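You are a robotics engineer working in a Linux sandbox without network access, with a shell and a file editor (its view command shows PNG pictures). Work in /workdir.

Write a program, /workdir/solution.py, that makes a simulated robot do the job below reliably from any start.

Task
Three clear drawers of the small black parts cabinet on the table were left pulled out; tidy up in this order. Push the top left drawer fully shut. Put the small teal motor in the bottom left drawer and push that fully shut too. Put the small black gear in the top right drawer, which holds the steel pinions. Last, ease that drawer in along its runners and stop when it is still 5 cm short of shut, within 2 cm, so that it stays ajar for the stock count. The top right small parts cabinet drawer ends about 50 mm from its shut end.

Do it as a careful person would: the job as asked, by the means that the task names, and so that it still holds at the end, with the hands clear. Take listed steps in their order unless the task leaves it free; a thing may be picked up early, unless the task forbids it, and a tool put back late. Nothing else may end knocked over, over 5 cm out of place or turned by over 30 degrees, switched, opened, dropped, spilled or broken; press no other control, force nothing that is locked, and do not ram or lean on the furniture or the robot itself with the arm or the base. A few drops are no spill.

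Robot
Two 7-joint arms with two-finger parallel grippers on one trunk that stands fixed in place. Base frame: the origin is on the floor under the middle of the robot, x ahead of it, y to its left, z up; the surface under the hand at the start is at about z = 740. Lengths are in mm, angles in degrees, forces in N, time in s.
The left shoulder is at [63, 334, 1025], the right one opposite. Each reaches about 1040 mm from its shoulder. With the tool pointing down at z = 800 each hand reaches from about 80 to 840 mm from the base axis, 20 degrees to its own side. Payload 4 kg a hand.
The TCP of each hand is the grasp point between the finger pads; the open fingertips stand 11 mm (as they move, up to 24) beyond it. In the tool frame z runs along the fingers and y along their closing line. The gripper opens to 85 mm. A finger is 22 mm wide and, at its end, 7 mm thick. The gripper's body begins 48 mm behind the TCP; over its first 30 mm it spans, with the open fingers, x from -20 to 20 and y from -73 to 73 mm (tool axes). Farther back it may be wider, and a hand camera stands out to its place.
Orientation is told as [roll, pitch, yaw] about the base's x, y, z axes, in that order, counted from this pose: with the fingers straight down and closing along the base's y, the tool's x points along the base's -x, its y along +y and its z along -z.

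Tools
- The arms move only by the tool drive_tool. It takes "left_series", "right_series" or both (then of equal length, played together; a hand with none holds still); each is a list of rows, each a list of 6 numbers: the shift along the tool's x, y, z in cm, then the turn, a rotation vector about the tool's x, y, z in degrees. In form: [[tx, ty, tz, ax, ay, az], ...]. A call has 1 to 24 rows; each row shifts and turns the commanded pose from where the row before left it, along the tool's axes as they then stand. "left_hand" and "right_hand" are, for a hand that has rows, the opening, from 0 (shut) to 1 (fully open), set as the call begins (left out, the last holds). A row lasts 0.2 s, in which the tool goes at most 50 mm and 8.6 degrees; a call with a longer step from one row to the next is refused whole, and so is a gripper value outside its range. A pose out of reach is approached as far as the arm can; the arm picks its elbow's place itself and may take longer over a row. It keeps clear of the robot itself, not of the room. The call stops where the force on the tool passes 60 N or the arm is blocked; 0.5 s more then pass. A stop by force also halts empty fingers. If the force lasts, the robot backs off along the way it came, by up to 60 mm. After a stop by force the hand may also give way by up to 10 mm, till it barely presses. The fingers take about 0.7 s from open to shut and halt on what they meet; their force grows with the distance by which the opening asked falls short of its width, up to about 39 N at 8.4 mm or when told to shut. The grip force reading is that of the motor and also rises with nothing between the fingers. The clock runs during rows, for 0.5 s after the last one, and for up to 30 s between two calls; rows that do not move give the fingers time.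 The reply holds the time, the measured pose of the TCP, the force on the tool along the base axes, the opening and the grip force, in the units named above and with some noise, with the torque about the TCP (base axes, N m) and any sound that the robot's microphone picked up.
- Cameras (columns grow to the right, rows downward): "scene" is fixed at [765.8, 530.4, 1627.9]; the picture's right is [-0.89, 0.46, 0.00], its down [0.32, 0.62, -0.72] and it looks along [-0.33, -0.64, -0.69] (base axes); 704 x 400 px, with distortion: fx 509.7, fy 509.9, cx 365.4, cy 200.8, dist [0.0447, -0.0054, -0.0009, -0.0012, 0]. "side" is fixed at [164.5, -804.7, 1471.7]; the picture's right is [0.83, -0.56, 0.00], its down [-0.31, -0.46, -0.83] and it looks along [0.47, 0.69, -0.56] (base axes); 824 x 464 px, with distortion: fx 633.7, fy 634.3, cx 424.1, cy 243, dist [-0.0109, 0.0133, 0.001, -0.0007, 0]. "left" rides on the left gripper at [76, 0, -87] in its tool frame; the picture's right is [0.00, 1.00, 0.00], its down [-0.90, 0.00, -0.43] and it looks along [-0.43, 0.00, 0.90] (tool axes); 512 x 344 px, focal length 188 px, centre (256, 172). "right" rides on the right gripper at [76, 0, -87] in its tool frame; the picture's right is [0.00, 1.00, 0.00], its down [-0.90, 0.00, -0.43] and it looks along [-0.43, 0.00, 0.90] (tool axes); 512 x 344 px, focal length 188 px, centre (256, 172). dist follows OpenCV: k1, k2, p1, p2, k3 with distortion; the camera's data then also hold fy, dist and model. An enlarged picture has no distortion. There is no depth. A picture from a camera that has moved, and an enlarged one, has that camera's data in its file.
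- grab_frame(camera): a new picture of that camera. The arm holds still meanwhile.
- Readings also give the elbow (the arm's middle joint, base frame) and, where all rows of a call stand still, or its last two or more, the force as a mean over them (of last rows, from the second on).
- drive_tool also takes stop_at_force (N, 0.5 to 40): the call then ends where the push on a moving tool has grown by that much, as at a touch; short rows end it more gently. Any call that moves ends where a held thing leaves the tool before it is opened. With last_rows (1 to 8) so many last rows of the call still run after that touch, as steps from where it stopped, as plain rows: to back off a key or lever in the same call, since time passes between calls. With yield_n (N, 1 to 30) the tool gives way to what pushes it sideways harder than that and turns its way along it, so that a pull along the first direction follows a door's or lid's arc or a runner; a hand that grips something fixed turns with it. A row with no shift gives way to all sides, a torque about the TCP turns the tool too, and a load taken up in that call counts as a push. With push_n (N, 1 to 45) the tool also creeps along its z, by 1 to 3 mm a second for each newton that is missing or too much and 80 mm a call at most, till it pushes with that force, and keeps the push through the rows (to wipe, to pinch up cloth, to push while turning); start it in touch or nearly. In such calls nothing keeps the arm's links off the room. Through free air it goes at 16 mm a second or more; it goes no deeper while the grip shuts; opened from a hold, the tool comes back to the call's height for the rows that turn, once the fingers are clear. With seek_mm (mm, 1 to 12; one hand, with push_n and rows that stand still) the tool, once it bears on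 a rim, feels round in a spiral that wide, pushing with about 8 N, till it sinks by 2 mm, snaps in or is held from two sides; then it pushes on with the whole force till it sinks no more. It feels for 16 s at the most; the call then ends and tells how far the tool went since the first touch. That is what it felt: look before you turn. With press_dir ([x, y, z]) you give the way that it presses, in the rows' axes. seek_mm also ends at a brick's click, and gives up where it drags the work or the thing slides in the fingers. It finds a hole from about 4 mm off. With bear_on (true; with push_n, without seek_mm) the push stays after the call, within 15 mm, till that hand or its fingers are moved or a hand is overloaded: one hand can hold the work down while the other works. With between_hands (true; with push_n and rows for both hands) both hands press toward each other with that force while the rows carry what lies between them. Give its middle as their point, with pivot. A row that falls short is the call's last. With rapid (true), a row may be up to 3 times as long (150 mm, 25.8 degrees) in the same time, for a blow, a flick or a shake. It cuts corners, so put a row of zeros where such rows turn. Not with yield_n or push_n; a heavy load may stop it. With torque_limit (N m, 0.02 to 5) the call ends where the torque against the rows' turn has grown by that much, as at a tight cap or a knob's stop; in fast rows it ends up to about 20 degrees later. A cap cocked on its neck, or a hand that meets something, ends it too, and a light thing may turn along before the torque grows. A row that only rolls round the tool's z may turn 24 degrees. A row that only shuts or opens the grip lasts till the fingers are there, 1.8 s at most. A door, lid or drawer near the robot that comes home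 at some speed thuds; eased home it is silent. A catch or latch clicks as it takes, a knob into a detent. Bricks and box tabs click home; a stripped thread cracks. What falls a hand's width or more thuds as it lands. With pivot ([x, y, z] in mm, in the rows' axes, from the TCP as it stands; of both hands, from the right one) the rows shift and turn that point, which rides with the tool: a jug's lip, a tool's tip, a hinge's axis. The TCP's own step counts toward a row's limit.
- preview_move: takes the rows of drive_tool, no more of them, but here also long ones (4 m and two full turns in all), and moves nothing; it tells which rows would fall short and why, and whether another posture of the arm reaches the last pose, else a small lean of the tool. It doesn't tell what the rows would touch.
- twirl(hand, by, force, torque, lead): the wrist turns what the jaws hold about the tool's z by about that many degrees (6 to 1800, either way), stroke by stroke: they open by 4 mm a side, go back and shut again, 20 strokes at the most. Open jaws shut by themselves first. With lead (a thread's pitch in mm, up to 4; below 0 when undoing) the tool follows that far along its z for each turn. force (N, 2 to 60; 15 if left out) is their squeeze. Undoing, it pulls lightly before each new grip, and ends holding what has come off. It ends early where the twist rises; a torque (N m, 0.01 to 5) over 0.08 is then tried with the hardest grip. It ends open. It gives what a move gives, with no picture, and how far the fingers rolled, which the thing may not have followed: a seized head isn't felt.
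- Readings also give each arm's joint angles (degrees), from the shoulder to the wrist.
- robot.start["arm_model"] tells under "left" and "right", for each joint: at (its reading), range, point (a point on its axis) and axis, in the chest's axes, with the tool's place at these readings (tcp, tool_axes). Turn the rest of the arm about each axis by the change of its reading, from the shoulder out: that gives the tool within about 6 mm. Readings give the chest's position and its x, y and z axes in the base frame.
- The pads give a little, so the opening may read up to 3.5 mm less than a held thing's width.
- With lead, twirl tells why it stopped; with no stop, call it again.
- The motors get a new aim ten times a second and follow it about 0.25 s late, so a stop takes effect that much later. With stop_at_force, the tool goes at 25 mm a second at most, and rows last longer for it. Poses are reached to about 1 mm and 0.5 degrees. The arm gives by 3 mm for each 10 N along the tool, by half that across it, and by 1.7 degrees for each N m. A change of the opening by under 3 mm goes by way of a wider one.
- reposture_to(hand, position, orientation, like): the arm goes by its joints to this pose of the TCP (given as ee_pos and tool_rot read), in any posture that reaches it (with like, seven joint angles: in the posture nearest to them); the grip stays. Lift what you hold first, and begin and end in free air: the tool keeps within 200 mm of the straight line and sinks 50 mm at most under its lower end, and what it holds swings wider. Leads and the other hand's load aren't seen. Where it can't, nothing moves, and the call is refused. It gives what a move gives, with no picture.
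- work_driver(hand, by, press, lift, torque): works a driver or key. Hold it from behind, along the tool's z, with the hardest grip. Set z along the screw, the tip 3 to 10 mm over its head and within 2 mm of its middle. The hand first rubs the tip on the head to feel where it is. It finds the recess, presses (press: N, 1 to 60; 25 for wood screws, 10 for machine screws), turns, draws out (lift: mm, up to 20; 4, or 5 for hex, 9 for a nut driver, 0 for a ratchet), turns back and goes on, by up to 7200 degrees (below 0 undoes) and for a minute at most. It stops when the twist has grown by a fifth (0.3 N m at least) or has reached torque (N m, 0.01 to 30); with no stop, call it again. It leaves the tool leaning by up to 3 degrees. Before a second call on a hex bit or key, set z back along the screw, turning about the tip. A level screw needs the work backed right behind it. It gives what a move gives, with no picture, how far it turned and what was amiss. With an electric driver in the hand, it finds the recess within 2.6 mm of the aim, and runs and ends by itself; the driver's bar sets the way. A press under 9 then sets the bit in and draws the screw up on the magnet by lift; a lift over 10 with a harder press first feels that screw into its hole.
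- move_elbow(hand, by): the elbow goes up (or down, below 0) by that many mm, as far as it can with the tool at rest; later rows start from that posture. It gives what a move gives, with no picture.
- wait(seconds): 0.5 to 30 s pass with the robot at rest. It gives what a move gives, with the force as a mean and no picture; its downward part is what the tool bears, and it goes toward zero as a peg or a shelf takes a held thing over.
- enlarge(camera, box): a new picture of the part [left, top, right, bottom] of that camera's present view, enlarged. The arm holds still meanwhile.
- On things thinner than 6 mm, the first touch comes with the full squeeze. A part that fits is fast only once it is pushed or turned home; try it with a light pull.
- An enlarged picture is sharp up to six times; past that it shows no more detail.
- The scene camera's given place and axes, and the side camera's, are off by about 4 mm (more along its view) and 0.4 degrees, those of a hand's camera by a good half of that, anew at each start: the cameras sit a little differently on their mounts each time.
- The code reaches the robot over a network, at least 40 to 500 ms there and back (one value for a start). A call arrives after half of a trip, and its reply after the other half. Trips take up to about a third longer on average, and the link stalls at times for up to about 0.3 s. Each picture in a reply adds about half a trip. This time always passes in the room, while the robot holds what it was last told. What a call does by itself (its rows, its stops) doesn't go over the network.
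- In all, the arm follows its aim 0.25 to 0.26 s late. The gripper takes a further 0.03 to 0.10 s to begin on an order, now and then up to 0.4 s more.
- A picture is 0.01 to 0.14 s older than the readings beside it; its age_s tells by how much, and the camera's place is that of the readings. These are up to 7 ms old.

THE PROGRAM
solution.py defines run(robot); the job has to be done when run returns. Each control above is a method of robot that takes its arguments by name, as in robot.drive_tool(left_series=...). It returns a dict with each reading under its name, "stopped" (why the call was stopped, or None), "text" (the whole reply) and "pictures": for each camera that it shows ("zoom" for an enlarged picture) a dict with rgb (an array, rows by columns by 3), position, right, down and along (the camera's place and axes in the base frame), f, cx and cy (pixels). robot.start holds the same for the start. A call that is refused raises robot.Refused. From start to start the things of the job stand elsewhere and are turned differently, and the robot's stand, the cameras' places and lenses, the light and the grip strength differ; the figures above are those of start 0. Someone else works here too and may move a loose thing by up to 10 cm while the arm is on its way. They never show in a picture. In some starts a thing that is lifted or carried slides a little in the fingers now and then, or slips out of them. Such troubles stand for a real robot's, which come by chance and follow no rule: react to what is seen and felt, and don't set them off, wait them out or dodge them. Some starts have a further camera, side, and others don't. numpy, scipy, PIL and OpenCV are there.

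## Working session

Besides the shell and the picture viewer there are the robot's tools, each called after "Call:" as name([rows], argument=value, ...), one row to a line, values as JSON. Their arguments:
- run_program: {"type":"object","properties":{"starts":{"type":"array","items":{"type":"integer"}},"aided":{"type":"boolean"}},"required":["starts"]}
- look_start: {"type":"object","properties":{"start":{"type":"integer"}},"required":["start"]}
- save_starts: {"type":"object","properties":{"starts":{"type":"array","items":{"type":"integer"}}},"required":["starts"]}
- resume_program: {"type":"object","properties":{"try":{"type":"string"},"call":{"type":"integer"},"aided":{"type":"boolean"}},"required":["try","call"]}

Start 0 reads:
time_s: 0.0
left_ee_pos: [459.6, 3.3, 1159.0]
left_tool_rot: [0.0, 0.0, 0.0]
left_ft_force: [-0.2, -0.6, 0.0]
left_torque: [0.01, -0.02, -0.01]
left_finger_gap: 85.2
left_gripper_force: 0.1
left_joint angles: [34.5, 30.9, -10.8, 44.6, 5.7, 105.0, 137.6]
left_elbow: [239.1, 213.2, 1387.2]
right_ee_pos: [350.8, -297.3, 1159.0]
right_tool_rot: [0.0, 0.0, 0.0]
right_ft_force: [-0.7, 0.3, -0.5]
right_torque: [0.01, 0.01, 0.01]
right_finger_gap: 84.9
right_gripper_force: 0.0
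right_joint angles: [107.2, -26.9, 63.6, 90.0, 24.4, 101.6, 138.8]
right_elbow: [123.9, -503.9, 1401.3]
chest position: [-0.1, 0.0, 1024.7]
chest axes: [[1.0, 0.0, 0.0], [0.0, 1.0, 0.0], [0.0, 0.0, 1.0]]
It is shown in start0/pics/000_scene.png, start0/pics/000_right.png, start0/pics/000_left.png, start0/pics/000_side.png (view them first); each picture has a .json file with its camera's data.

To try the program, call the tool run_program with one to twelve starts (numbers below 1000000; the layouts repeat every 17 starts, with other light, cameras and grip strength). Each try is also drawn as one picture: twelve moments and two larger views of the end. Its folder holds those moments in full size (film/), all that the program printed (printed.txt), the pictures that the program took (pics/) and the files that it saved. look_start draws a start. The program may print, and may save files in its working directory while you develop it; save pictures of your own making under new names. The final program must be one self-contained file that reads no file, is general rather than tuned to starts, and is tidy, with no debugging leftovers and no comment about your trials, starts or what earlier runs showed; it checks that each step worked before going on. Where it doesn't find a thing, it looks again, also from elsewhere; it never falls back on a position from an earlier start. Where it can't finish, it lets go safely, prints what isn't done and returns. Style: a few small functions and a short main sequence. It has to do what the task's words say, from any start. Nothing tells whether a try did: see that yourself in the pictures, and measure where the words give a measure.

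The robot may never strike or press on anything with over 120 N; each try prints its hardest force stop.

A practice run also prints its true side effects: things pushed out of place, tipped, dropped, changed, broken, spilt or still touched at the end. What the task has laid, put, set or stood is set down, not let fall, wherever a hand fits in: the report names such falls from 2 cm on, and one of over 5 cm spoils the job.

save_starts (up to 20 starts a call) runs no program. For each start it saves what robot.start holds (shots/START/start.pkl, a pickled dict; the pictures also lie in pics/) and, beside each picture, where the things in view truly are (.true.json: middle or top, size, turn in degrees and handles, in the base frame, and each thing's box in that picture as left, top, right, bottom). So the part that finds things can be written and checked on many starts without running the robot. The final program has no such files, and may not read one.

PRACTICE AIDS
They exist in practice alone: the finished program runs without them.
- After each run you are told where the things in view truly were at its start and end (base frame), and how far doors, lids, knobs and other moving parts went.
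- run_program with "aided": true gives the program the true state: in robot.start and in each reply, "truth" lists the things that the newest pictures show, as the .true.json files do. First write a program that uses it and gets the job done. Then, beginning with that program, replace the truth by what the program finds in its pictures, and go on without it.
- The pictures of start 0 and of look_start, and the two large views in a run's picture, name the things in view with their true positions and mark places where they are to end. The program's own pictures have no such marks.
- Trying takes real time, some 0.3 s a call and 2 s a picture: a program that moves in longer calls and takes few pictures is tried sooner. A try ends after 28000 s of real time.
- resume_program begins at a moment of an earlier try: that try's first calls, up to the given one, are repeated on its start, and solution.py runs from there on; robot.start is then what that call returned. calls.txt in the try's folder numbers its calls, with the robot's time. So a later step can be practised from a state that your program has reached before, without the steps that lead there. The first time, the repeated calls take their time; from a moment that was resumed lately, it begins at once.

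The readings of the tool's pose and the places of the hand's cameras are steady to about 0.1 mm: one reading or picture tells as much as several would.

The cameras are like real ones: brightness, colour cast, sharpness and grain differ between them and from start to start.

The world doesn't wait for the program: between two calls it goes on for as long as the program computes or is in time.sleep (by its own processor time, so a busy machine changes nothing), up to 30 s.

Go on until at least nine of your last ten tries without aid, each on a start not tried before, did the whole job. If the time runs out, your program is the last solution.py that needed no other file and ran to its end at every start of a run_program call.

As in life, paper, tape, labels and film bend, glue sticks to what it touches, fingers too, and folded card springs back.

```bash
cd /workdir; ls -laR . | head -60; cat start0/pics/*.json; nproc; free -g; python3 -V
```

```text
.:
total 16
drwxr-xr-x  4 agent agent 4096 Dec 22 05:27 .
drwxr-xr-x 22 root  root  4096 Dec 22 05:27 ..
drwxr-xr-x  2 agent agent 4096 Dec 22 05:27 pics
drwxr-xr-x  3 agent agent 4096 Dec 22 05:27 start0

./pics:
total 8
drwxr-xr-x 2 agent agent 4096 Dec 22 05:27 .
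drwxr-xr-x 4 agent agent 4096 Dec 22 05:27 ..

./start0:
total 12
drwxr-xr-x 3 agent agent 4096 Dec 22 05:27 .
drwxr-xr-x 4 agent agent 4096 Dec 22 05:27 ..
drwxr-xr-x 2 agent agent 4096 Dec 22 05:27 pics

./start0/pics:
total 1476
drwxr-xr-x 2 agent agent   4096 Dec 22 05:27 .
drwxr-xr-x 3 agent agent   4096 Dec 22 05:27 ..
-rw-r--r-- 1 agent agent    193 Jan  1  1970 000_left.json
-rw-r--r-- 1 agent agent 259556 Jan  1  1970 000_left.png
-rw-r--r-- 1 agent agent    192 Jan  1  1970 000_right.json
-rw-r--r-- 1 agent agent 268788 Jan  1  1970 000_right.png
-rw-r--r-- 1 agent agent    276 Jan  1  1970 000_scene.json
-rw-r--r-- 1 agent agent 402940 Jan  1  1970 000_scene.png
-rw-r--r-- 1 agent agent    273 Jan  1  1970 000_side.json
-rw-r--r-- 1 agent agent 545358 Jan  1  1970 000_side.png
{"position": [384.2, 4.1, 1245.4], "right": [-0.0009, 1.0, -0.0006], "down": [0.9029, 0.0011, 0.4298], "along": [0.4298, -0.0002, -0.9029], "f": 188.1, "cx": 256.0, "cy": 172.0, "age_s": 0.049}{"position": [274.8, -297.7, 1246.5], "right": [-0.0009, 1.0, -0.0012], "down": [0.9028, 0.0013, 0.43], "along": [0.43, -0.0006, -0.9028], "f": 188.1, "cx": 256.0, "cy": 172.0, "age_s": 0.039}{"position": [765.8, 530.4, 1627.9], "right": [-0.8895, 0.4569, 0.0], "down": [0.3168, 0.6167, -0.7207], "along": [-0.3293, -0.6411, -0.6933], "f": 509.7, "cx": 365.4, "cy": 200.8, "fy": 509.9, "dist": [0.0447, -0.0054, -0.0009, -0.0012, 0], "model": "radial", "age_s": 0.091}{"position": [164.5, -804.7, 1471.7], "right": [0.829, -0.5592, 0.0], "down": [-0.3107, -0.4606, -0.8314], "along": [0.465, 0.6893, -0.5556], "f": 633.7, "cx": 424.1, "cy": 243.0, "fy": 634.3, "dist": [-0.0109, 0.0133, 0.001, -0.0007, 0], "model": "radial", "age_s": 0.101}2
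               total        used        free      shared  buff/cache   available
Mem:               3           0           3           0           0           3
Swap:              0           0           0
Python 3.13.15
```

View /workdir/start0/pics/000_scene.png

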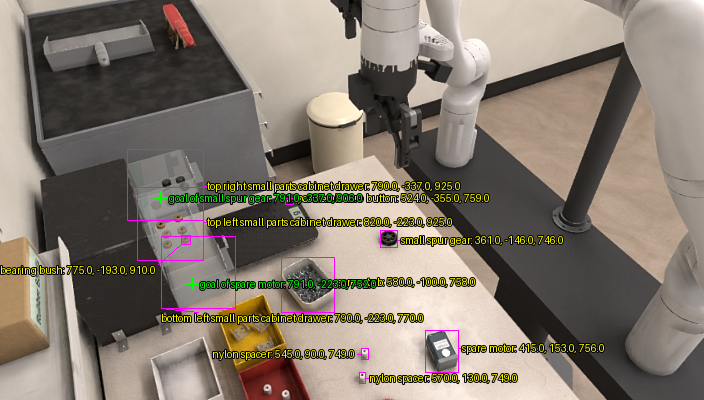

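View /workdir/start0/pics/000_side.png

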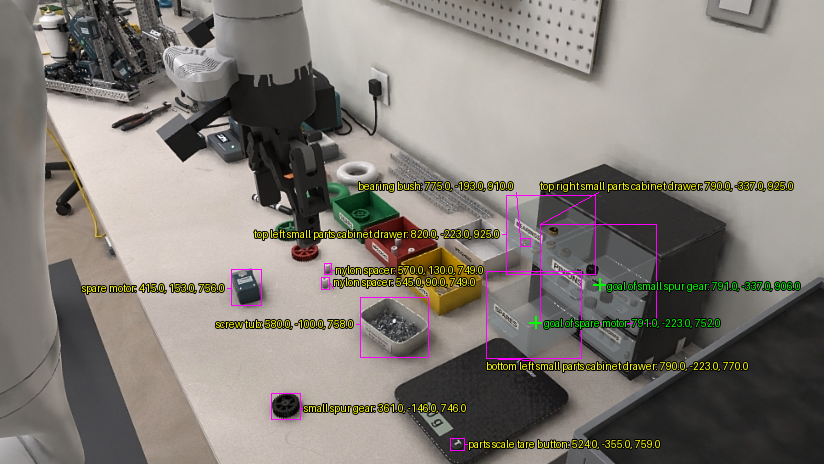

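View /workdir/start0/pics/000_left.png

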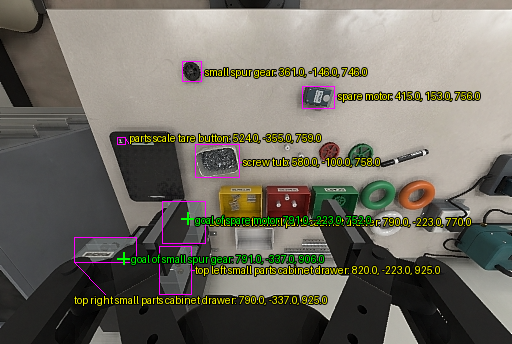

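View /workdir/start0/pics/000_right.png

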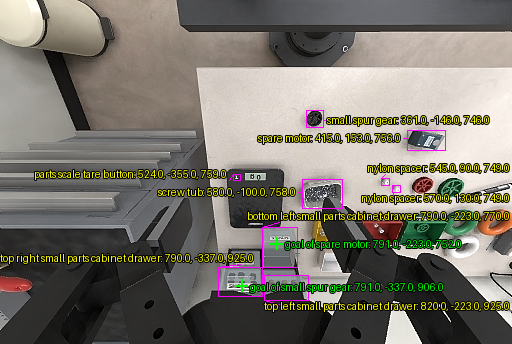

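Call:
save_starts(starts=[0,1,2,3,4,5,6,7,8,9,10,11,12,13,14,15,16])

```text
shots/0: start.pkl, pics/000_scene.true.json, pics/000_right.true.json, pics/000_left.true.json, pics/000_side.true.json
shots/1: start.pkl, pics/000_scene.true.json, pics/000_right.true.json, pics/000_left.true.json, pics/000_side.true.json
shots/2: start.pkl, pics/000_scene.true.json, pics/000_right.true.json, pics/000_left.true.json, pics/000_side.true.json
shots/3: start.pkl, pics/000_scene.true.json, pics/000_right.true.json, pics/000_left.true.json, pics/000_side.true.json
shots/4: start.pkl, pics/000_scene.true.json, pics/000_right.true.json, pics/000_left.true.json, pics/000_side.true.json
shots/5: start.pkl, pics/000_scene.true.json, pics/000_right.true.json, pics/000_left.true.json, pics/000_side.true.json
shots/6: start.pkl, pics/000_scene.true.json, pics/000_right.true.json, pics/000_left.true.json, pics/000_side.true.json
shots/7: start.pkl, pics/000_scene.true.json, pics/000_right.true.json, pics/000_left.true.json, pics/000_side.true.json
shots/8: start.pkl, pics/000_scene.true.json, pics/000_right.true.json, pics/000_left.true.json, pics/000_side.true.json
shots/9: start.pkl, pics/000_scene.true.json, pics/000_right.true.json, pics/000_left.true.json, pics/000_side.true.json
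shots/10: start.pkl, pics/000_scene.true.json, pics/000_right.true.json, pics/000_left.true.json, pics/000_side.true.json
shots/11: start.pkl, pics/000_scene.true.json, pics/000_right.true.json, pics/000_left.true.json, pics/000_side.true.json
shots/12: start.pkl, pics/000_scene.true.json, pics/000_right.true.json, pics/000_left.true.json, pics/000_side.true.json
shots/13: start.pkl, pics/000_scene.true.json, pics/000_right.true.json, pics/000_left.true.json, pics/000_side.true.json
shots/14: start.pkl, pics/000_scene.true.json, pics/000_right.true.json, pics/000_left.true.json, pics/000_side.true.json
shots/15: start.pkl, pics/000_scene.true.json, pics/000_right.true.json, pics/000_left.true.json, pics/000_side.true.json
shots/16: start.pkl, pics/000_scene.true.json, pics/000_right.true.json, pics/000_left.true.json, pics/000_side.true.json
```

```bash
cd /workdir; ls shots/0 shots/0/pics; cat shots/0/pics/000_scene.true.json; echo; python3 -c "
import pickle
d=pickle.load(open('shots/0/start.pkl','rb'))
for k,v in d.items():
    if k=='pictures':
        for c,p in v.items(): print(c,{a:(b if a!='rgb' else b.shape) for a,b in p.items()})
    else: print(k,':',v)
"; pip list 2>/dev/null
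```

```text
shots/0:
pics
start.pkl

shots/0/pics:
000_left.json
000_left.png
000_left.true.json
000_right.json
000_right.png
000_right.true.json
000_scene.json
000_scene.png
000_scene.true.json
000_side.json
000_side.png
000_side.true.json
{"time_s": 0.0, "things": [{"name": "top left small parts cabinet drawer", "centre": [820.0, -223.0, 925.0], "handles": [[742.0, -223.0, 941.0]], "moves": "slides", "axis": [-1.0, 0.0, 0.0], "now": 80.0, "shut_open": [0.0, 117.0], "box": [137, 187, 203, 260]}, {"name": "spare motor", "centre": [415.0, 153.0, 756.0], "size": [39.0, 62.0, 33.0], "yaw": -9.0, "tilt": 0, "foot_top_z": [740.0, 773.0], "box": [425, 330, 458, 372]}, {"name": "bottom left small parts cabinet drawer inside", "top": [791.0, -223.0, 752.0], "size": [100.0, 135.0], "yaw": -90.0}, {"name": "bottom left small parts cabinet drawer", "centre": [790.0, -223.0, 770.0], "handles": [[712.0, -223.0, 786.0]], "moves": "slides", "axis": [-1.0, 0.0, 0.0], "now": 110.0, "shut_open": [0.0, 117.0], "box": [161, 236, 235, 308]}, {"name": "small spur gear", "centre": [361.0, -146.0, 746.0], "size": [40.0, 39.0, 13.0], "yaw": -40.0, "tilt": 0, "foot_top_z": [740.0, 753.0], "box": [380, 230, 397, 247]}, {"name": "top right small parts cabinet drawer inside", "top": [791.0, -337.0, 906.0], "size": [100.0, 135.0], "yaw": -90.0}, {"name": "top right small parts cabinet drawer", "centre": [790.0, -337.0, 925.0], "handles": [[712.0, -337.0, 941.0]], "moves": "slides", "axis": [-1.0, 0.0, 0.0], "now": 110.0, "shut_open": [0.0, 117.0], "box": [127, 149, 203, 220]}, {"name": "nylon spacer", "centre": [545.0, 90.0, 749.0], "size": [13.0, 13.0, 19.0], "yaw": -90.0, "tilt": 0, "foot_top_z": [740.0, 759.0], "box": [361, 348, 368, 359]}, {"name": "screw tub", "centre": [580.0, -100.0, 758.0],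 "size": [110.0, 76.0, 36.0], "yaw": -80.0, "tilt": 0, "foot_top_z": [740.0, 776.0], "box": [281, 257, 334, 312]}, {"name": "parts scale tare button", "centre": [524.0, -355.0, 759.0], "handles": [[524.0, -355.0, 761.0]], "moves": "slides", "axis": [0.0, 0.0, -1.0], "now": -0.0, "shut_open": [0.0, 2.0], "box": [285, 198, 293, 204]}, {"name": "nylon spacer", "centre": [570.0, 130.0, 749.0], "size": [13.0, 13.0, 19.0], "yaw": -90.0, "tilt": 0, "foot_top_z": [740.0, 759.0], "box": [359, 372, 365, 383]}, {"name": "bearing bush", "centre": [775.0, -193.0, 910.0], "size": [16.0, 16.0, 7.0], "yaw": -159.0, "tilt": 0, "foot_top_z": [906.0, 913.0], "box": [181, 235, 190, 244]}]}
stopped : None
text : time_s: 0.0
left_ee_pos: [459.6, 3.3, 1159.0]
left_tool_rot: [0.0, 0.0, 0.0]
left_ft_force: [-0.2, -0.6, 0.0]
left_torque: [0.01, -0.02, -0.01]
left_finger_gap: 85.2
left_gripper_force: 0.1
left_joint angles: [34.5, 30.9, -10.8, 44.6, 5.7, 105.0, 137.6]
left_elbow: [239.1, 213.2, 1387.2]
right_ee_pos: [350.8, -297.3, 1159.0]
right_tool_rot: [0.0, 0.0, 0.0]
right_ft_force: [-0.7, 0.3, -0.5]
right_torque: [0.01, 0.01, 0.01]
right_finger_gap: 84.9
right_gripper_force: 0.0
right_joint angles: [107.2, -26.9, 63.6, 90.0, 24.4, 101.6, 138.8]
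right_elbow: [123.9, -503.9, 1401.3]
chest position: [-0.1, 0.0, 1024.7]
chest axes: [[1.0, 0.0, 0.0], [0.0, 1.0, 0.0], [0.0, 0.0, 1.0]]
time_s : 0.0
left_ee_pos : [459.6, 3.3, 1159.0]
left_tool_rot : [0.0, 0.0, 0.0]
left_ft_force : [-0.2, -0.6, 0.0]
left_torque : [0.01, -0.02, -0.01]
left_finger_gap : 85.2
left_gripper_force : 0.1
left_joint angles : [34.5, 30.9, -10.8, 44.6, 5.7, 105.0, 137.6]
left_elbow : [239.1, 213.2, 1387.2]
right_ee_pos : [350.8, -297.3, 1159.0]
right_tool_rot : [0.0, 0.0, 0.0]
right_ft_force : [-0.7, 0.3, -0.5]
right_torque : [0.01, 0.01, 0.01]
right_finger_gap : 84.9
right_gripper_force : 0.0
right_joint angles : [107.2, -26.9, 63.6, 90.0, 24.4, 101.6, 138.8]
right_elbow : [123.9, -503.9, 1401.3]
chest position : [-0.1, 0.0, 1024.7]
chest axes : [[1.0, 0.0, 0.0], [0.0, 1.0, 0.0], [0.0, 0.0, 1.0]]
scene {'position': array([ 765.8,  530.4, 1627.9]), 'right': array([-0.8895,  0.4569,  0.    ]), 'down': array([ 0.3168,  0.6167, -0.7207]), 'along': array([-0.3293, -0.6411, -0.6933]), 'f': 509.7, 'cx': 365.4, 'cy': 200.8, 'fy': 509.9, 'dist': array([ 0.0447, -0.0054, -0.0009, -0.0012,  0.    ]), 'model': 'radial', 'age_s': 0.091, 'rgb': (400, 704, 3)}
right {'position': array([ 274.8, -297.7, 1246.5]), 'right': array([-9.0e-04,  1.0e+00, -1.2e-03]), 'down': array([0.9028, 0.0013, 0.43  ]), 'along': array([ 4.300e-01, -6.000e-04, -9.028e-01]), 'f': 188.1, 'cx': 256.0, 'cy': 172.0, 'age_s': 0.039, 'rgb': (344, 512, 3)}
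left {'position': array([ 384.2,    4.1, 1245.4]), 'right': array([-9.e-04,  1.e+00, -6.e-04]), 'down': array([0.9029, 0.0011, 0.4298]), 'along': array([ 4.298e-01, -2.000e-04, -9.029e-01]), 'f': 188.1, 'cx': 256.0, 'cy': 172.0, 'age_s': 0.049, 'rgb': (344, 512, 3)}
side {'position': array([ 164.5, -804.7, 1471.7]), 'right': array([ 0.829 , -0.5592,  0.    ]), 'down': array([-0.3107, -0.4606, -0.8314]), 'along': array([ 0.465 ,  0.6893, -0.5556]), 'f': 633.7, 'cx': 424.1, 'cy': 243.0, 'fy': 634.3, 'dist': array([-0.0109,  0.0133,  0.001 , -0.0007,  0.    ]), 'model': 'radial', 'age_s': 0.101, 'rgb': (464, 824, 3)}
arm_model : {'left': {'at': [34.52, 30.85, -10.83, 44.55, 5.72, 104.98, 137.63], 'range': [[-175.0, 175.0], [-126.0, 126.0], [-175.0, 175.0], [2.0, 145.0], [-175.0, 175.0], [-117.0, 117.0], [-175.0, 175.0]], 'point': [[60.0, 330.0, -128.4], [63.0, 334.4, 0.0], [155.6, 278.5, 180.6], [240.1, 212.8, 361.8], [384.4, 72.5, 416.3], [459.9, 3.5, 443.7], [459.8, 3.3, 276.2]], 'axis': [[0.0, 0.0, -1.0], [0.5667, 0.8239, 0.0], [0.4225, -0.2907, 0.8585], [0.6895, 0.7178, -0.0964], [0.7138, -0.651, 0.2583], [0.6739, 0.7388, 0.0], [-0.0001, 0.0001, -1.0]], 'slides': [False, False, False, False, False, False, False], 'tcp': [459.8, 3.3, 134.2], 'tool_axes': [[-1.0, 0.0, 0.0001], [0.0, 1.0, 0.0001], [-0.0001, 0.0001, -1.0]]}, 'right': {'at': [107.25, -26.88, 63.55, 90.01, 24.45, 101.62, 138.83], 'range': [[-175.0, 175.0], [-126.0, 126.0], [-175.0, 175.0], [2.0, 145.0], [-175.0, 175.0], [-117.0, 117.0], [-175.0, 175.0]], 'point': [[60.0, -330.0, -128.4], [65.1, -328.4, 0.0], [99.4, -417.4, 187.6], [123.4, -504.2, 377.9], [272.9, -365.8, 422.4], [350.9, -297.3, 443.7], [350.8, -297.3, 276.3]], 'axis': [[0.0, 0.0, 1.0], [-0.955, -0.2965, 0.0], [-0.1341, 0.4318, -0.8919], [-0.6621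, 0.6306, 0.4049], [-0.7373, -0.6449, -0.2012], [-0.6583, 0.7528, -0.0005], [-0.0003, 0.0005, 1.0]], 'slides': [False, False, False, False, False, False, False], 'tcp': [350.8, -297.3, 134.2], 'tool_axes': [[-1.0, 0.0, -0.0003], [0.0, 1.0, -0.0005], [0.0003, -0.0005, -1.0]]}}
```

```bash
cd /workdir; cat > summ.py <<'E'
import json,pickle,glob,sys
def things(s):
    T={}
    for f in glob.glob(f'shots/{s}/pics/*.true.json'):
        for t in json.load(open(f))['things']:
            T.setdefault(t['name'],[])
            u={k:v for k,v in t.items() if k!='box'}
            if u not in T[t['name']]: T[t['name']].append(u)
    return T
if __name__=='__main__':
  for s in range(17):
    d=pickle.load(open(f'shots/{s}/start.pkl','rb'))
    print('==',s,d['left_ee_pos'],d['left_tool_rot'],d['right_ee_pos'],d['right_tool_rot'],d['chest position'],d['chest axes'][0],list(d['pictures']), d['pictures']['scene']['position'])
    T=things(s)
    for n in sorted(T):
        for t in T[n]:
            if 'spacer' in n or 'inside' in n: continue
            print('   ',n[:22],t.get('centre'),t.get('size',''),t.get('yaw',''),t.get('axis',''),t.get('now',''),t.get('tilt',''))
E
python3 summ.py
```

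```text
== 0 [459.6, 3.3, 1159.0] [0.0, 0.0, 0.0] [350.8, -297.3, 1159.0] [0.0, 0.0, 0.0] [-0.1, 0.0, 1024.7] [1.0, 0.0, 0.0] ['scene', 'right', 'left', 'side'] [ 765.8  530.4 1627.9]
    bearing bush [775.0, -193.0, 910.0] [16.0, 16.0, 7.0] -159.0   0
    bottom left small part [790.0, -223.0, 770.0]   [-1.0, 0.0, 0.0] 110.0 
    parts scale tare butto [524.0, -355.0, 759.0]   [0.0, 0.0, -1.0] -0.0 
    screw tub [580.0, -100.0, 758.0] [110.0, 76.0, 36.0] -80.0   0
    small spur gear [361.0, -146.0, 746.0] [40.0, 39.0, 13.0] -40.0   0
    spare motor [415.0, 153.0, 756.0] [39.0, 62.0, 33.0] -9.0   0
    top left small parts c [820.0, -223.0, 925.0]   [-1.0, 0.0, 0.0] 80.0 
    top right small parts  [790.0, -337.0, 925.0]   [-1.0, 0.0, 0.0] 110.0 
== 1 [347.8, 143.2, 1159.0] [0.0, 0.0, 0.0] [341.5, -157.7, 1224.9] [0.0, 0.0, 0.0] [0.1, -0.0, 1024.5] [1.0, -0.0002, 0.0] ['scene', 'right', 'left', 'side'] [ -13.2  625.6 1916.2]
    bottom left small part [890.0, -23.0, 770.0]   [-1.0, 0.0, 0.0] 110.0 
    small spur gear [578.0, 51.0, 746.0] [40.0, 39.0, 13.0] -109.0   0
    spare motor [460.0, 239.0, 756.0] [39.0, 62.0, 33.0] 89.0   0
    top left small parts c [920.0, -23.0, 925.0]   [-1.0, 0.0, 0.0] 80.0 
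    top right small parts  [890.0, -137.0, 925.0]   [-1.0, 0.0, 0.0] 110.0 
== 2 [362.6, 100.8, 1159.1] [0.0, 0.0, 0.0] [393.2, -238.6, 1186.0] [0.0, -0.1, 0.0] [0.1, 0.0, 1024.9] [1.0, -0.0002, 0.0] ['scene', 'right', 'left', 'side'] [ -53.7 1103.4 2072.6]
    bottom left small part [840.0, -73.0, 770.0]   [-1.0, 0.0, 0.0] 110.0 
    small spur gear [541.0, 120.0, 746.0] [40.0, 39.0, 13.0] 85.0   0
    spare motor [326.0, 60.0, 756.0] [39.0, 62.0, 33.0] 83.0   0
    top left small parts c [870.0, -73.0, 925.0]   [-1.0, 0.0, 0.0] 80.0 
    top right small parts  [840.0, -187.0, 925.0]   [-1.0, 0.0, 0.0] 110.0 
== 3 [354.4, 125.4, 1158.9] [0.0, 0.0, 0.0] [324.9, -189.2, 1207.7] [0.0, 0.0, 0.0] [-0.1, 0.0, 1024.8] [1.0, -0.0002, 0.0] ['scene', 'right', 'left', 'side'] [ 753.3  527.5 1656.8]
    bottom left small part [740.0, -73.0, 770.0]   [-1.0, 0.0, 0.0] 110.0 
    screw tub [530.0, 50.0, 758.0] [110.0, 76.0, 36.0] -80.0   0
    small spur gear [346.0, 26.0, 746.0] [40.0, 39.0, 13.0] 30.0   0
    spare motor [382.0, 259.0, 756.0] [39.0, 62.0, 33.0] -80.0   0
    top left small parts c [770.0, -73.0, 925.0]   [-1.0, 0.0, 0.0] 80.0 
    top right small parts  [740.0, -187.0, 925.0]   [-1.0, 0.0, 0.0] 110.0 
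== 4 [353.5, 128.6, 1201.6] [0.0, 0.0, 0.0] [308.3, -215.4, 1232.4] [0.0, 0.0, 0.0] [-0.0, -0.1, 1024.7] [1.0, -0.0002, 0.0] ['scene', 'right', 'left', 'side'] [ 785.9  581.6 1543.6]
    bottom left small part [740.0, -73.0, 770.0]   [-1.0, 0.0, 0.0] 110.0 
    small spur gear [431.0, 23.0, 746.0] [40.0, 39.0, 13.0] -73.0   0
    spare motor [327.0, 139.0, 756.0] [39.0, 62.0, 33.0] -136.0   0
    top left small parts c [770.0, -73.0, 925.0]   [-1.0, 0.0, 0.0] 80.0 
    top right small parts  [740.0, -187.0, 925.0]   [-1.0, 0.0, 0.0] 110.0 
== 5 [352.4, 295.6, 1206.1] [0.0, 0.0, 0.0] [368.1, -77.9, 1159.0] [0.0, 0.0, 0.0] [0.1, 0.1, 1024.6] [1.0, -0.0002, 0.0] ['scene', 'right', 'left', 'side'] [-375.  1166.5 2033.3]
    bottom left small part [790.0, 177.0, 770.0]   [-1.0, 0.0, 0.0] 110.0 
    parts scale tare butto [524.0, 45.0, 759.0]   [0.0, 0.0, -1.0] -0.0 
    small spur gear [353.0, 213.0, 746.0] [40.0, 39.0, 13.0] -42.0   0
    spare motor [364.0, 512.0, 756.0] [39.0, 62.0, 33.0] 53.0   0
    top left small parts c [820.0, 177.0, 925.0]   [-1.0, 0.0, 0.0] 80.0 
    top right small parts  [790.0, 63.0, 925.0]   [-1.0, 0.0, 0.0] 110.0 
== 6 [367.3, 81.7, 1158.9] [0.0, 0.0, 0.0] [327.9, -184.3, 1227.1] [0.0, 0.0, 0.0] [-0.0, 0.0, 1024.7] [1.0, -0.0002, 0.0] ['scene', 'right', 'left', 'side'] [ 177.4  548.5 1613.3]
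    bottom left small part [840.0, -73.0, 770.0]   [-1.0, 0.0, 0.0] 110.0 
    small spur gear [383.0, -48.0, 746.0] [40.0, 39.0, 13.0] 2.0   0
    spare motor [426.0, 172.0, 756.0] [39.0, 62.0, 33.0] -101.0   0
    top left small parts c [870.0, -73.0, 925.0]   [-1.0, 0.0, 0.0] 80.0 
    top right small parts  [840.0, -187.0, 925.0]   [-1.0, 0.0, 0.0] 110.0 
== 7 [363.6, 96.6, 1204.7] [0.0, 0.0, 0.0] [344.1, -151.7, 1222.5] [0.0, 0.0, 0.0] [-0.1, -0.1, 1024.6] [1.0, -0.0002, 0.0] ['scene', 'right', 'left', 'side'] [ 120.2  530.8 1470.1]
    bottom left small part [890.0, -23.0, 770.0]   [-1.0, 0.0, 0.0] 110.0 
    small spur gear [573.0, 70.0, 746.0] [40.0, 39.0, 13.0] -149.0   0
    spare motor [464.0, 62.0, 756.0] [39.0, 62.0, 33.0] 38.0   0
    top left small parts c [920.0, -23.0, 925.0]   [-1.0, 0.0, 0.0] 80.0 
    top right small parts  [890.0, -137.0, 925.0]   [-1.0, 0.0, 0.0] 110.0 
== 8 [376.2, 0.1, 1221.7] [-0.1, -0.1, 0.0] [302.8, -346.0, 1223.3] [0.0, 0.0, 0.0] [0.1, -0.2, 1024.8] [1.0, 0.0002, 0.0] ['scene', 'right', 'left', 'side'] [ 875.   188.8 1691.9]
    bottom left small part [754.0, -433.0, 770.0]   [-0.71, 0.71, 0.0] 110.0 
    small spur gear [577.0, -106.0, 746.0] [40.0, 39.0, 13.0] -177.0   0
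    spare motor [476.0, -2.0, 756.0] [39.0, 62.0, 33.0] -174.0   0
    top left small parts c [776.0, -454.0, 925.0]   [-0.71, 0.71, 0.0] 80.0 
    top right small parts  [674.0, -514.0, 925.0]   [-0.71, 0.71, 0.0] 110.0 
== 9 [370.7, -65.1, 1159.2] [0.0, 0.0, 0.0] [375.3, -393.1, 1159.4] [0.0, -0.1, 0.0] [-0.2, 0.0, 1024.8] [1.0, -0.0002, 0.0] ['scene', 'right', 'left', 'side'] [ -95.2 -997.8 1783.5]
    bottom left small part [890.0, -423.0, 770.0]   [-1.0, 0.0, 0.0] 110.0 
    small spur gear [448.0, -361.0, 746.0] [40.0, 39.0, 13.0] -68.0   0
    spare motor [504.0, -241.0, 756.0] [39.0, 62.0, 33.0] -74.0   0
    top left small parts c [920.0, -423.0, 925.0]   [-1.0, 0.0, 0.0] 80.0 
    top right small parts  [890.0, -537.0, 925.0]   [-1.0, 0.0, 0.0] 110.0 
== 10 [346.8, 145.8, 1159.1] [0.0, 0.0, 0.0] [420.3, -186.3, 1159.0] [0.0, 0.0, 0.0] [-0.0, -0.1, 1024.7] [1.0, 0.0, 0.0] ['scene', 'right', 'left', 'side'] [ 443.5  654.2 1652. ]
    bottom left small part [890.0, -23.0, 770.0]   [-1.0, 0.0, 0.0] 110.0 
    parts scale tare butto [624.0, -155.0, 759.0]   [0.0, 0.0, -1.0] -0.0 
    small spur gear [399.0, 26.0, 746.0] [40.0, 39.0, 13.0] 171.0   0
    spare motor [476.0, 210.0, 756.0] [39.0, 62.0, 33.0] -162.0   0
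    top left small parts c [920.0, -23.0, 925.0]   [-1.0, 0.0, 0.0] 80.0 
    top right small parts  [890.0, -137.0, 925.0]   [-1.0, 0.0, 0.0] 110.0 
== 11 [338.3, 164.0, 1232.0] [0.0, 0.0, 0.0] [351.2, -134.4, 1159.0] [0.0, 0.0, 0.0] [0.0, 0.0, 1024.7] [1.0, -0.0002, 0.0] ['scene', 'right', 'left', 'side'] [  62.6  663.9 1540. ]
    bottom left small part [740.0, 27.0, 770.0]   [-1.0, 0.0, 0.0] 110.0 
    parts scale tare butto [474.0, -105.0, 759.0]   [0.0, 0.0, -1.0] -0.0 
    pinion gear [693.0, -88.0, 912.0] [18.0, 18.0, 12.0] -9.0   0
    pinion gear [698.0, -57.0, 912.0] [18.0, 18.0, 12.0] 115.0   0
    small spur gear [352.0, 48.0, 746.0] [40.0, 39.0, 13.0] 161.0   0
    spare motor [429.0, 281.0, 756.0] [39.0, 62.0, 33.0] 62.0   0
    top left small parts c [770.0, 27.0, 925.0]   [-1.0, 0.0, 0.0] 80.0 
    top right small parts  [740.0, -87.0, 925.0]   [-1.0, 0.0, 0.0] 110.0 
== 12 [335.6, 170.1, 1187.1] [0.0, 0.0, 0.0] [345.3, -149.4, 1222.7] [0.0, 0.0, 0.0] [-0.0, 0.0, 1024.8] [1.0, -0.0002, 0.0] ['scene', 'right', 'left', 'side'] [ 198.1  448.5 1693.7]
    bottom left small part [890.0, 77.0, 770.0]   [-1.0, 0.0, 0.0] 110.0 
    small spur gear [557.0, 259.0, 746.0] [40.0, 39.0, 13.0] 88.0   0
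    spare motor [455.0, 145.0, 756.0] [39.0, 62.0, 33.0] -154.0   0
    top left small parts c [920.0, 77.0, 925.0]   [-1.0, 0.0, 0.0] 80.0 
    top right small parts  [890.0, -37.0, 925.0]   [-1.0, 0.0, 0.0] 110.0 
== 13 [458.8, 28.4, 1188.7] [0.0, 0.0, 0.0] [301.5, -225.0, 1223.6] [0.0, 0.0, 0.0] [0.1, 0.1, 1024.8] [1.0, -0.0002, 0.0] ['scene', 'right', 'left', 'side'] [ 416.9  453.8 1647.3]
    bottom left small part [840.0, -173.0, 770.0]   [-1.0, 0.0, 0.0] 110.0 
    small spur gear [498.0, -46.0, 746.0] [40.0, 39.0, 13.0] 32.0   0
    spare motor [379.0, -121.0, 756.0] [39.0, 62.0, 33.0] -69.0   0
    top left small parts c [870.0, -173.0, 925.0]   [-1.0, 0.0, 0.0] 80.0 
    top right small parts  [840.0, -287.0, 925.0]   [-1.0, 0.0, 0.0] 110.0 
== 14 [410.0, 357.1, 1159.1] [0.0, -0.1, -0.1] [460.0, -7.8, 1159.2] [0.1, 0.0, 0.0] [-0.1, -0.1, 1024.8] [1.0, -0.0002, 0.0] ['scene', 'right', 'left', 'side'] [  16.   797.8 1482.7]
    bottom left small part [840.0, 327.0, 770.0]   [-1.0, 0.0, 0.0] 110.0 
    hand brush [660.0, -300.0, 999.0] [284.0, 36.0, 78.0] -90.0   0
    small spur gear [378.0, 380.0, 746.0] [40.0, 39.0, 13.0] 150.0   0
    spare motor [524.0, 511.0, 756.0] [39.0, 62.0, 33.0] -52.0   0
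    top left small parts c [870.0, 327.0, 925.0]   [-1.0, 0.0, 0.0] 80.0 
    top right small parts  [840.0, 213.0, 925.0]   [-1.0, 0.0, 0.0] 110.0 
== 15 [371.9, 56.0, 1159.0] [0.0, 0.0, 0.0] [343.6, -305.4, 1188.6] [0.0, 0.0, 0.0] [0.0, 0.0, 1024.7] [1.0, -0.0002, 0.0] ['scene', 'right', 'left', 'side'] [ 251.4  357.6 1687.7]
    bottom left small part [840.0, -173.0, 770.0]   [-1.0, 0.0, 0.0] 110.0 
    small spur gear [528.0, -104.0, 746.0] [40.0, 39.0, 13.0] 25.0   0
    spare motor [375.0, -40.0, 756.0] [39.0, 62.0, 33.0] 71.0   0
    top left small parts c [870.0, -173.0, 925.0]   [-1.0, 0.0, 0.0] 80.0 
    top right small parts  [840.0, -287.0, 925.0]   [-1.0, 0.0, 0.0] 110.0 
== 16 [370.7, 64.0, 1159.0] [0.0, 0.0, 0.0] [352.9, -294.6, 1210.5] [0.0, 0.0, 0.0] [-0.2, -0.1, 1024.9] [1.0, -0.0002, 0.0] ['scene', 'right', 'left', 'side'] [ 721.8  719.9 1890.4]
    bottom left small part [790.0, -223.0, 770.0]   [-1.0, 0.0, 0.0] 110.0 
    small spur gear [431.0, -125.0, 746.0] [40.0, 39.0, 13.0] 164.0   0
    spare motor [315.0, 48.0, 756.0] [39.0, 62.0, 33.0] 11.0   0
    top left small parts c [820.0, -223.0, 925.0]   [-1.0, 0.0, 0.0] 80.0 
    top right small parts  [790.0, -337.0, 925.0]   [-1.0, 0.0, 0.0] 110.0 
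```

```bash
cd /workdir; mkdir -p v; cat > mont.py <<'E'
import pickle,cv2,numpy as np
for cam,sz,nc in (('scene',(640,380),3),('side',(640,380),3),('left',(512,344),3),('right',(512,344),3)):
    ims=[]
    for s in range(17):
        d=pickle.load(open(f'shots/{s}/start.pkl','rb'))
        im=cv2.resize(d['pictures'][cam]['rgb'][:,:,::-1],sz,interpolation=cv2.INTER_AREA).copy()
        cv2.putText(im,f"{s} {d['pictures'][cam]['rgb'].shape[:2]}",(5,20),0,0.7,(0,0,255),2); ims.append(im)
    ims.append(ims[0]*0)
    for k in range(2):
        cv2.imwrite(f'v/m_{cam}{k}.jpg',np.vstack([np.hstack(ims[k*9+r*3:k*9+r*3+3]) for r in range(3)]),[1,90])
E
python3 mont.py
```

```text
(no output)
```

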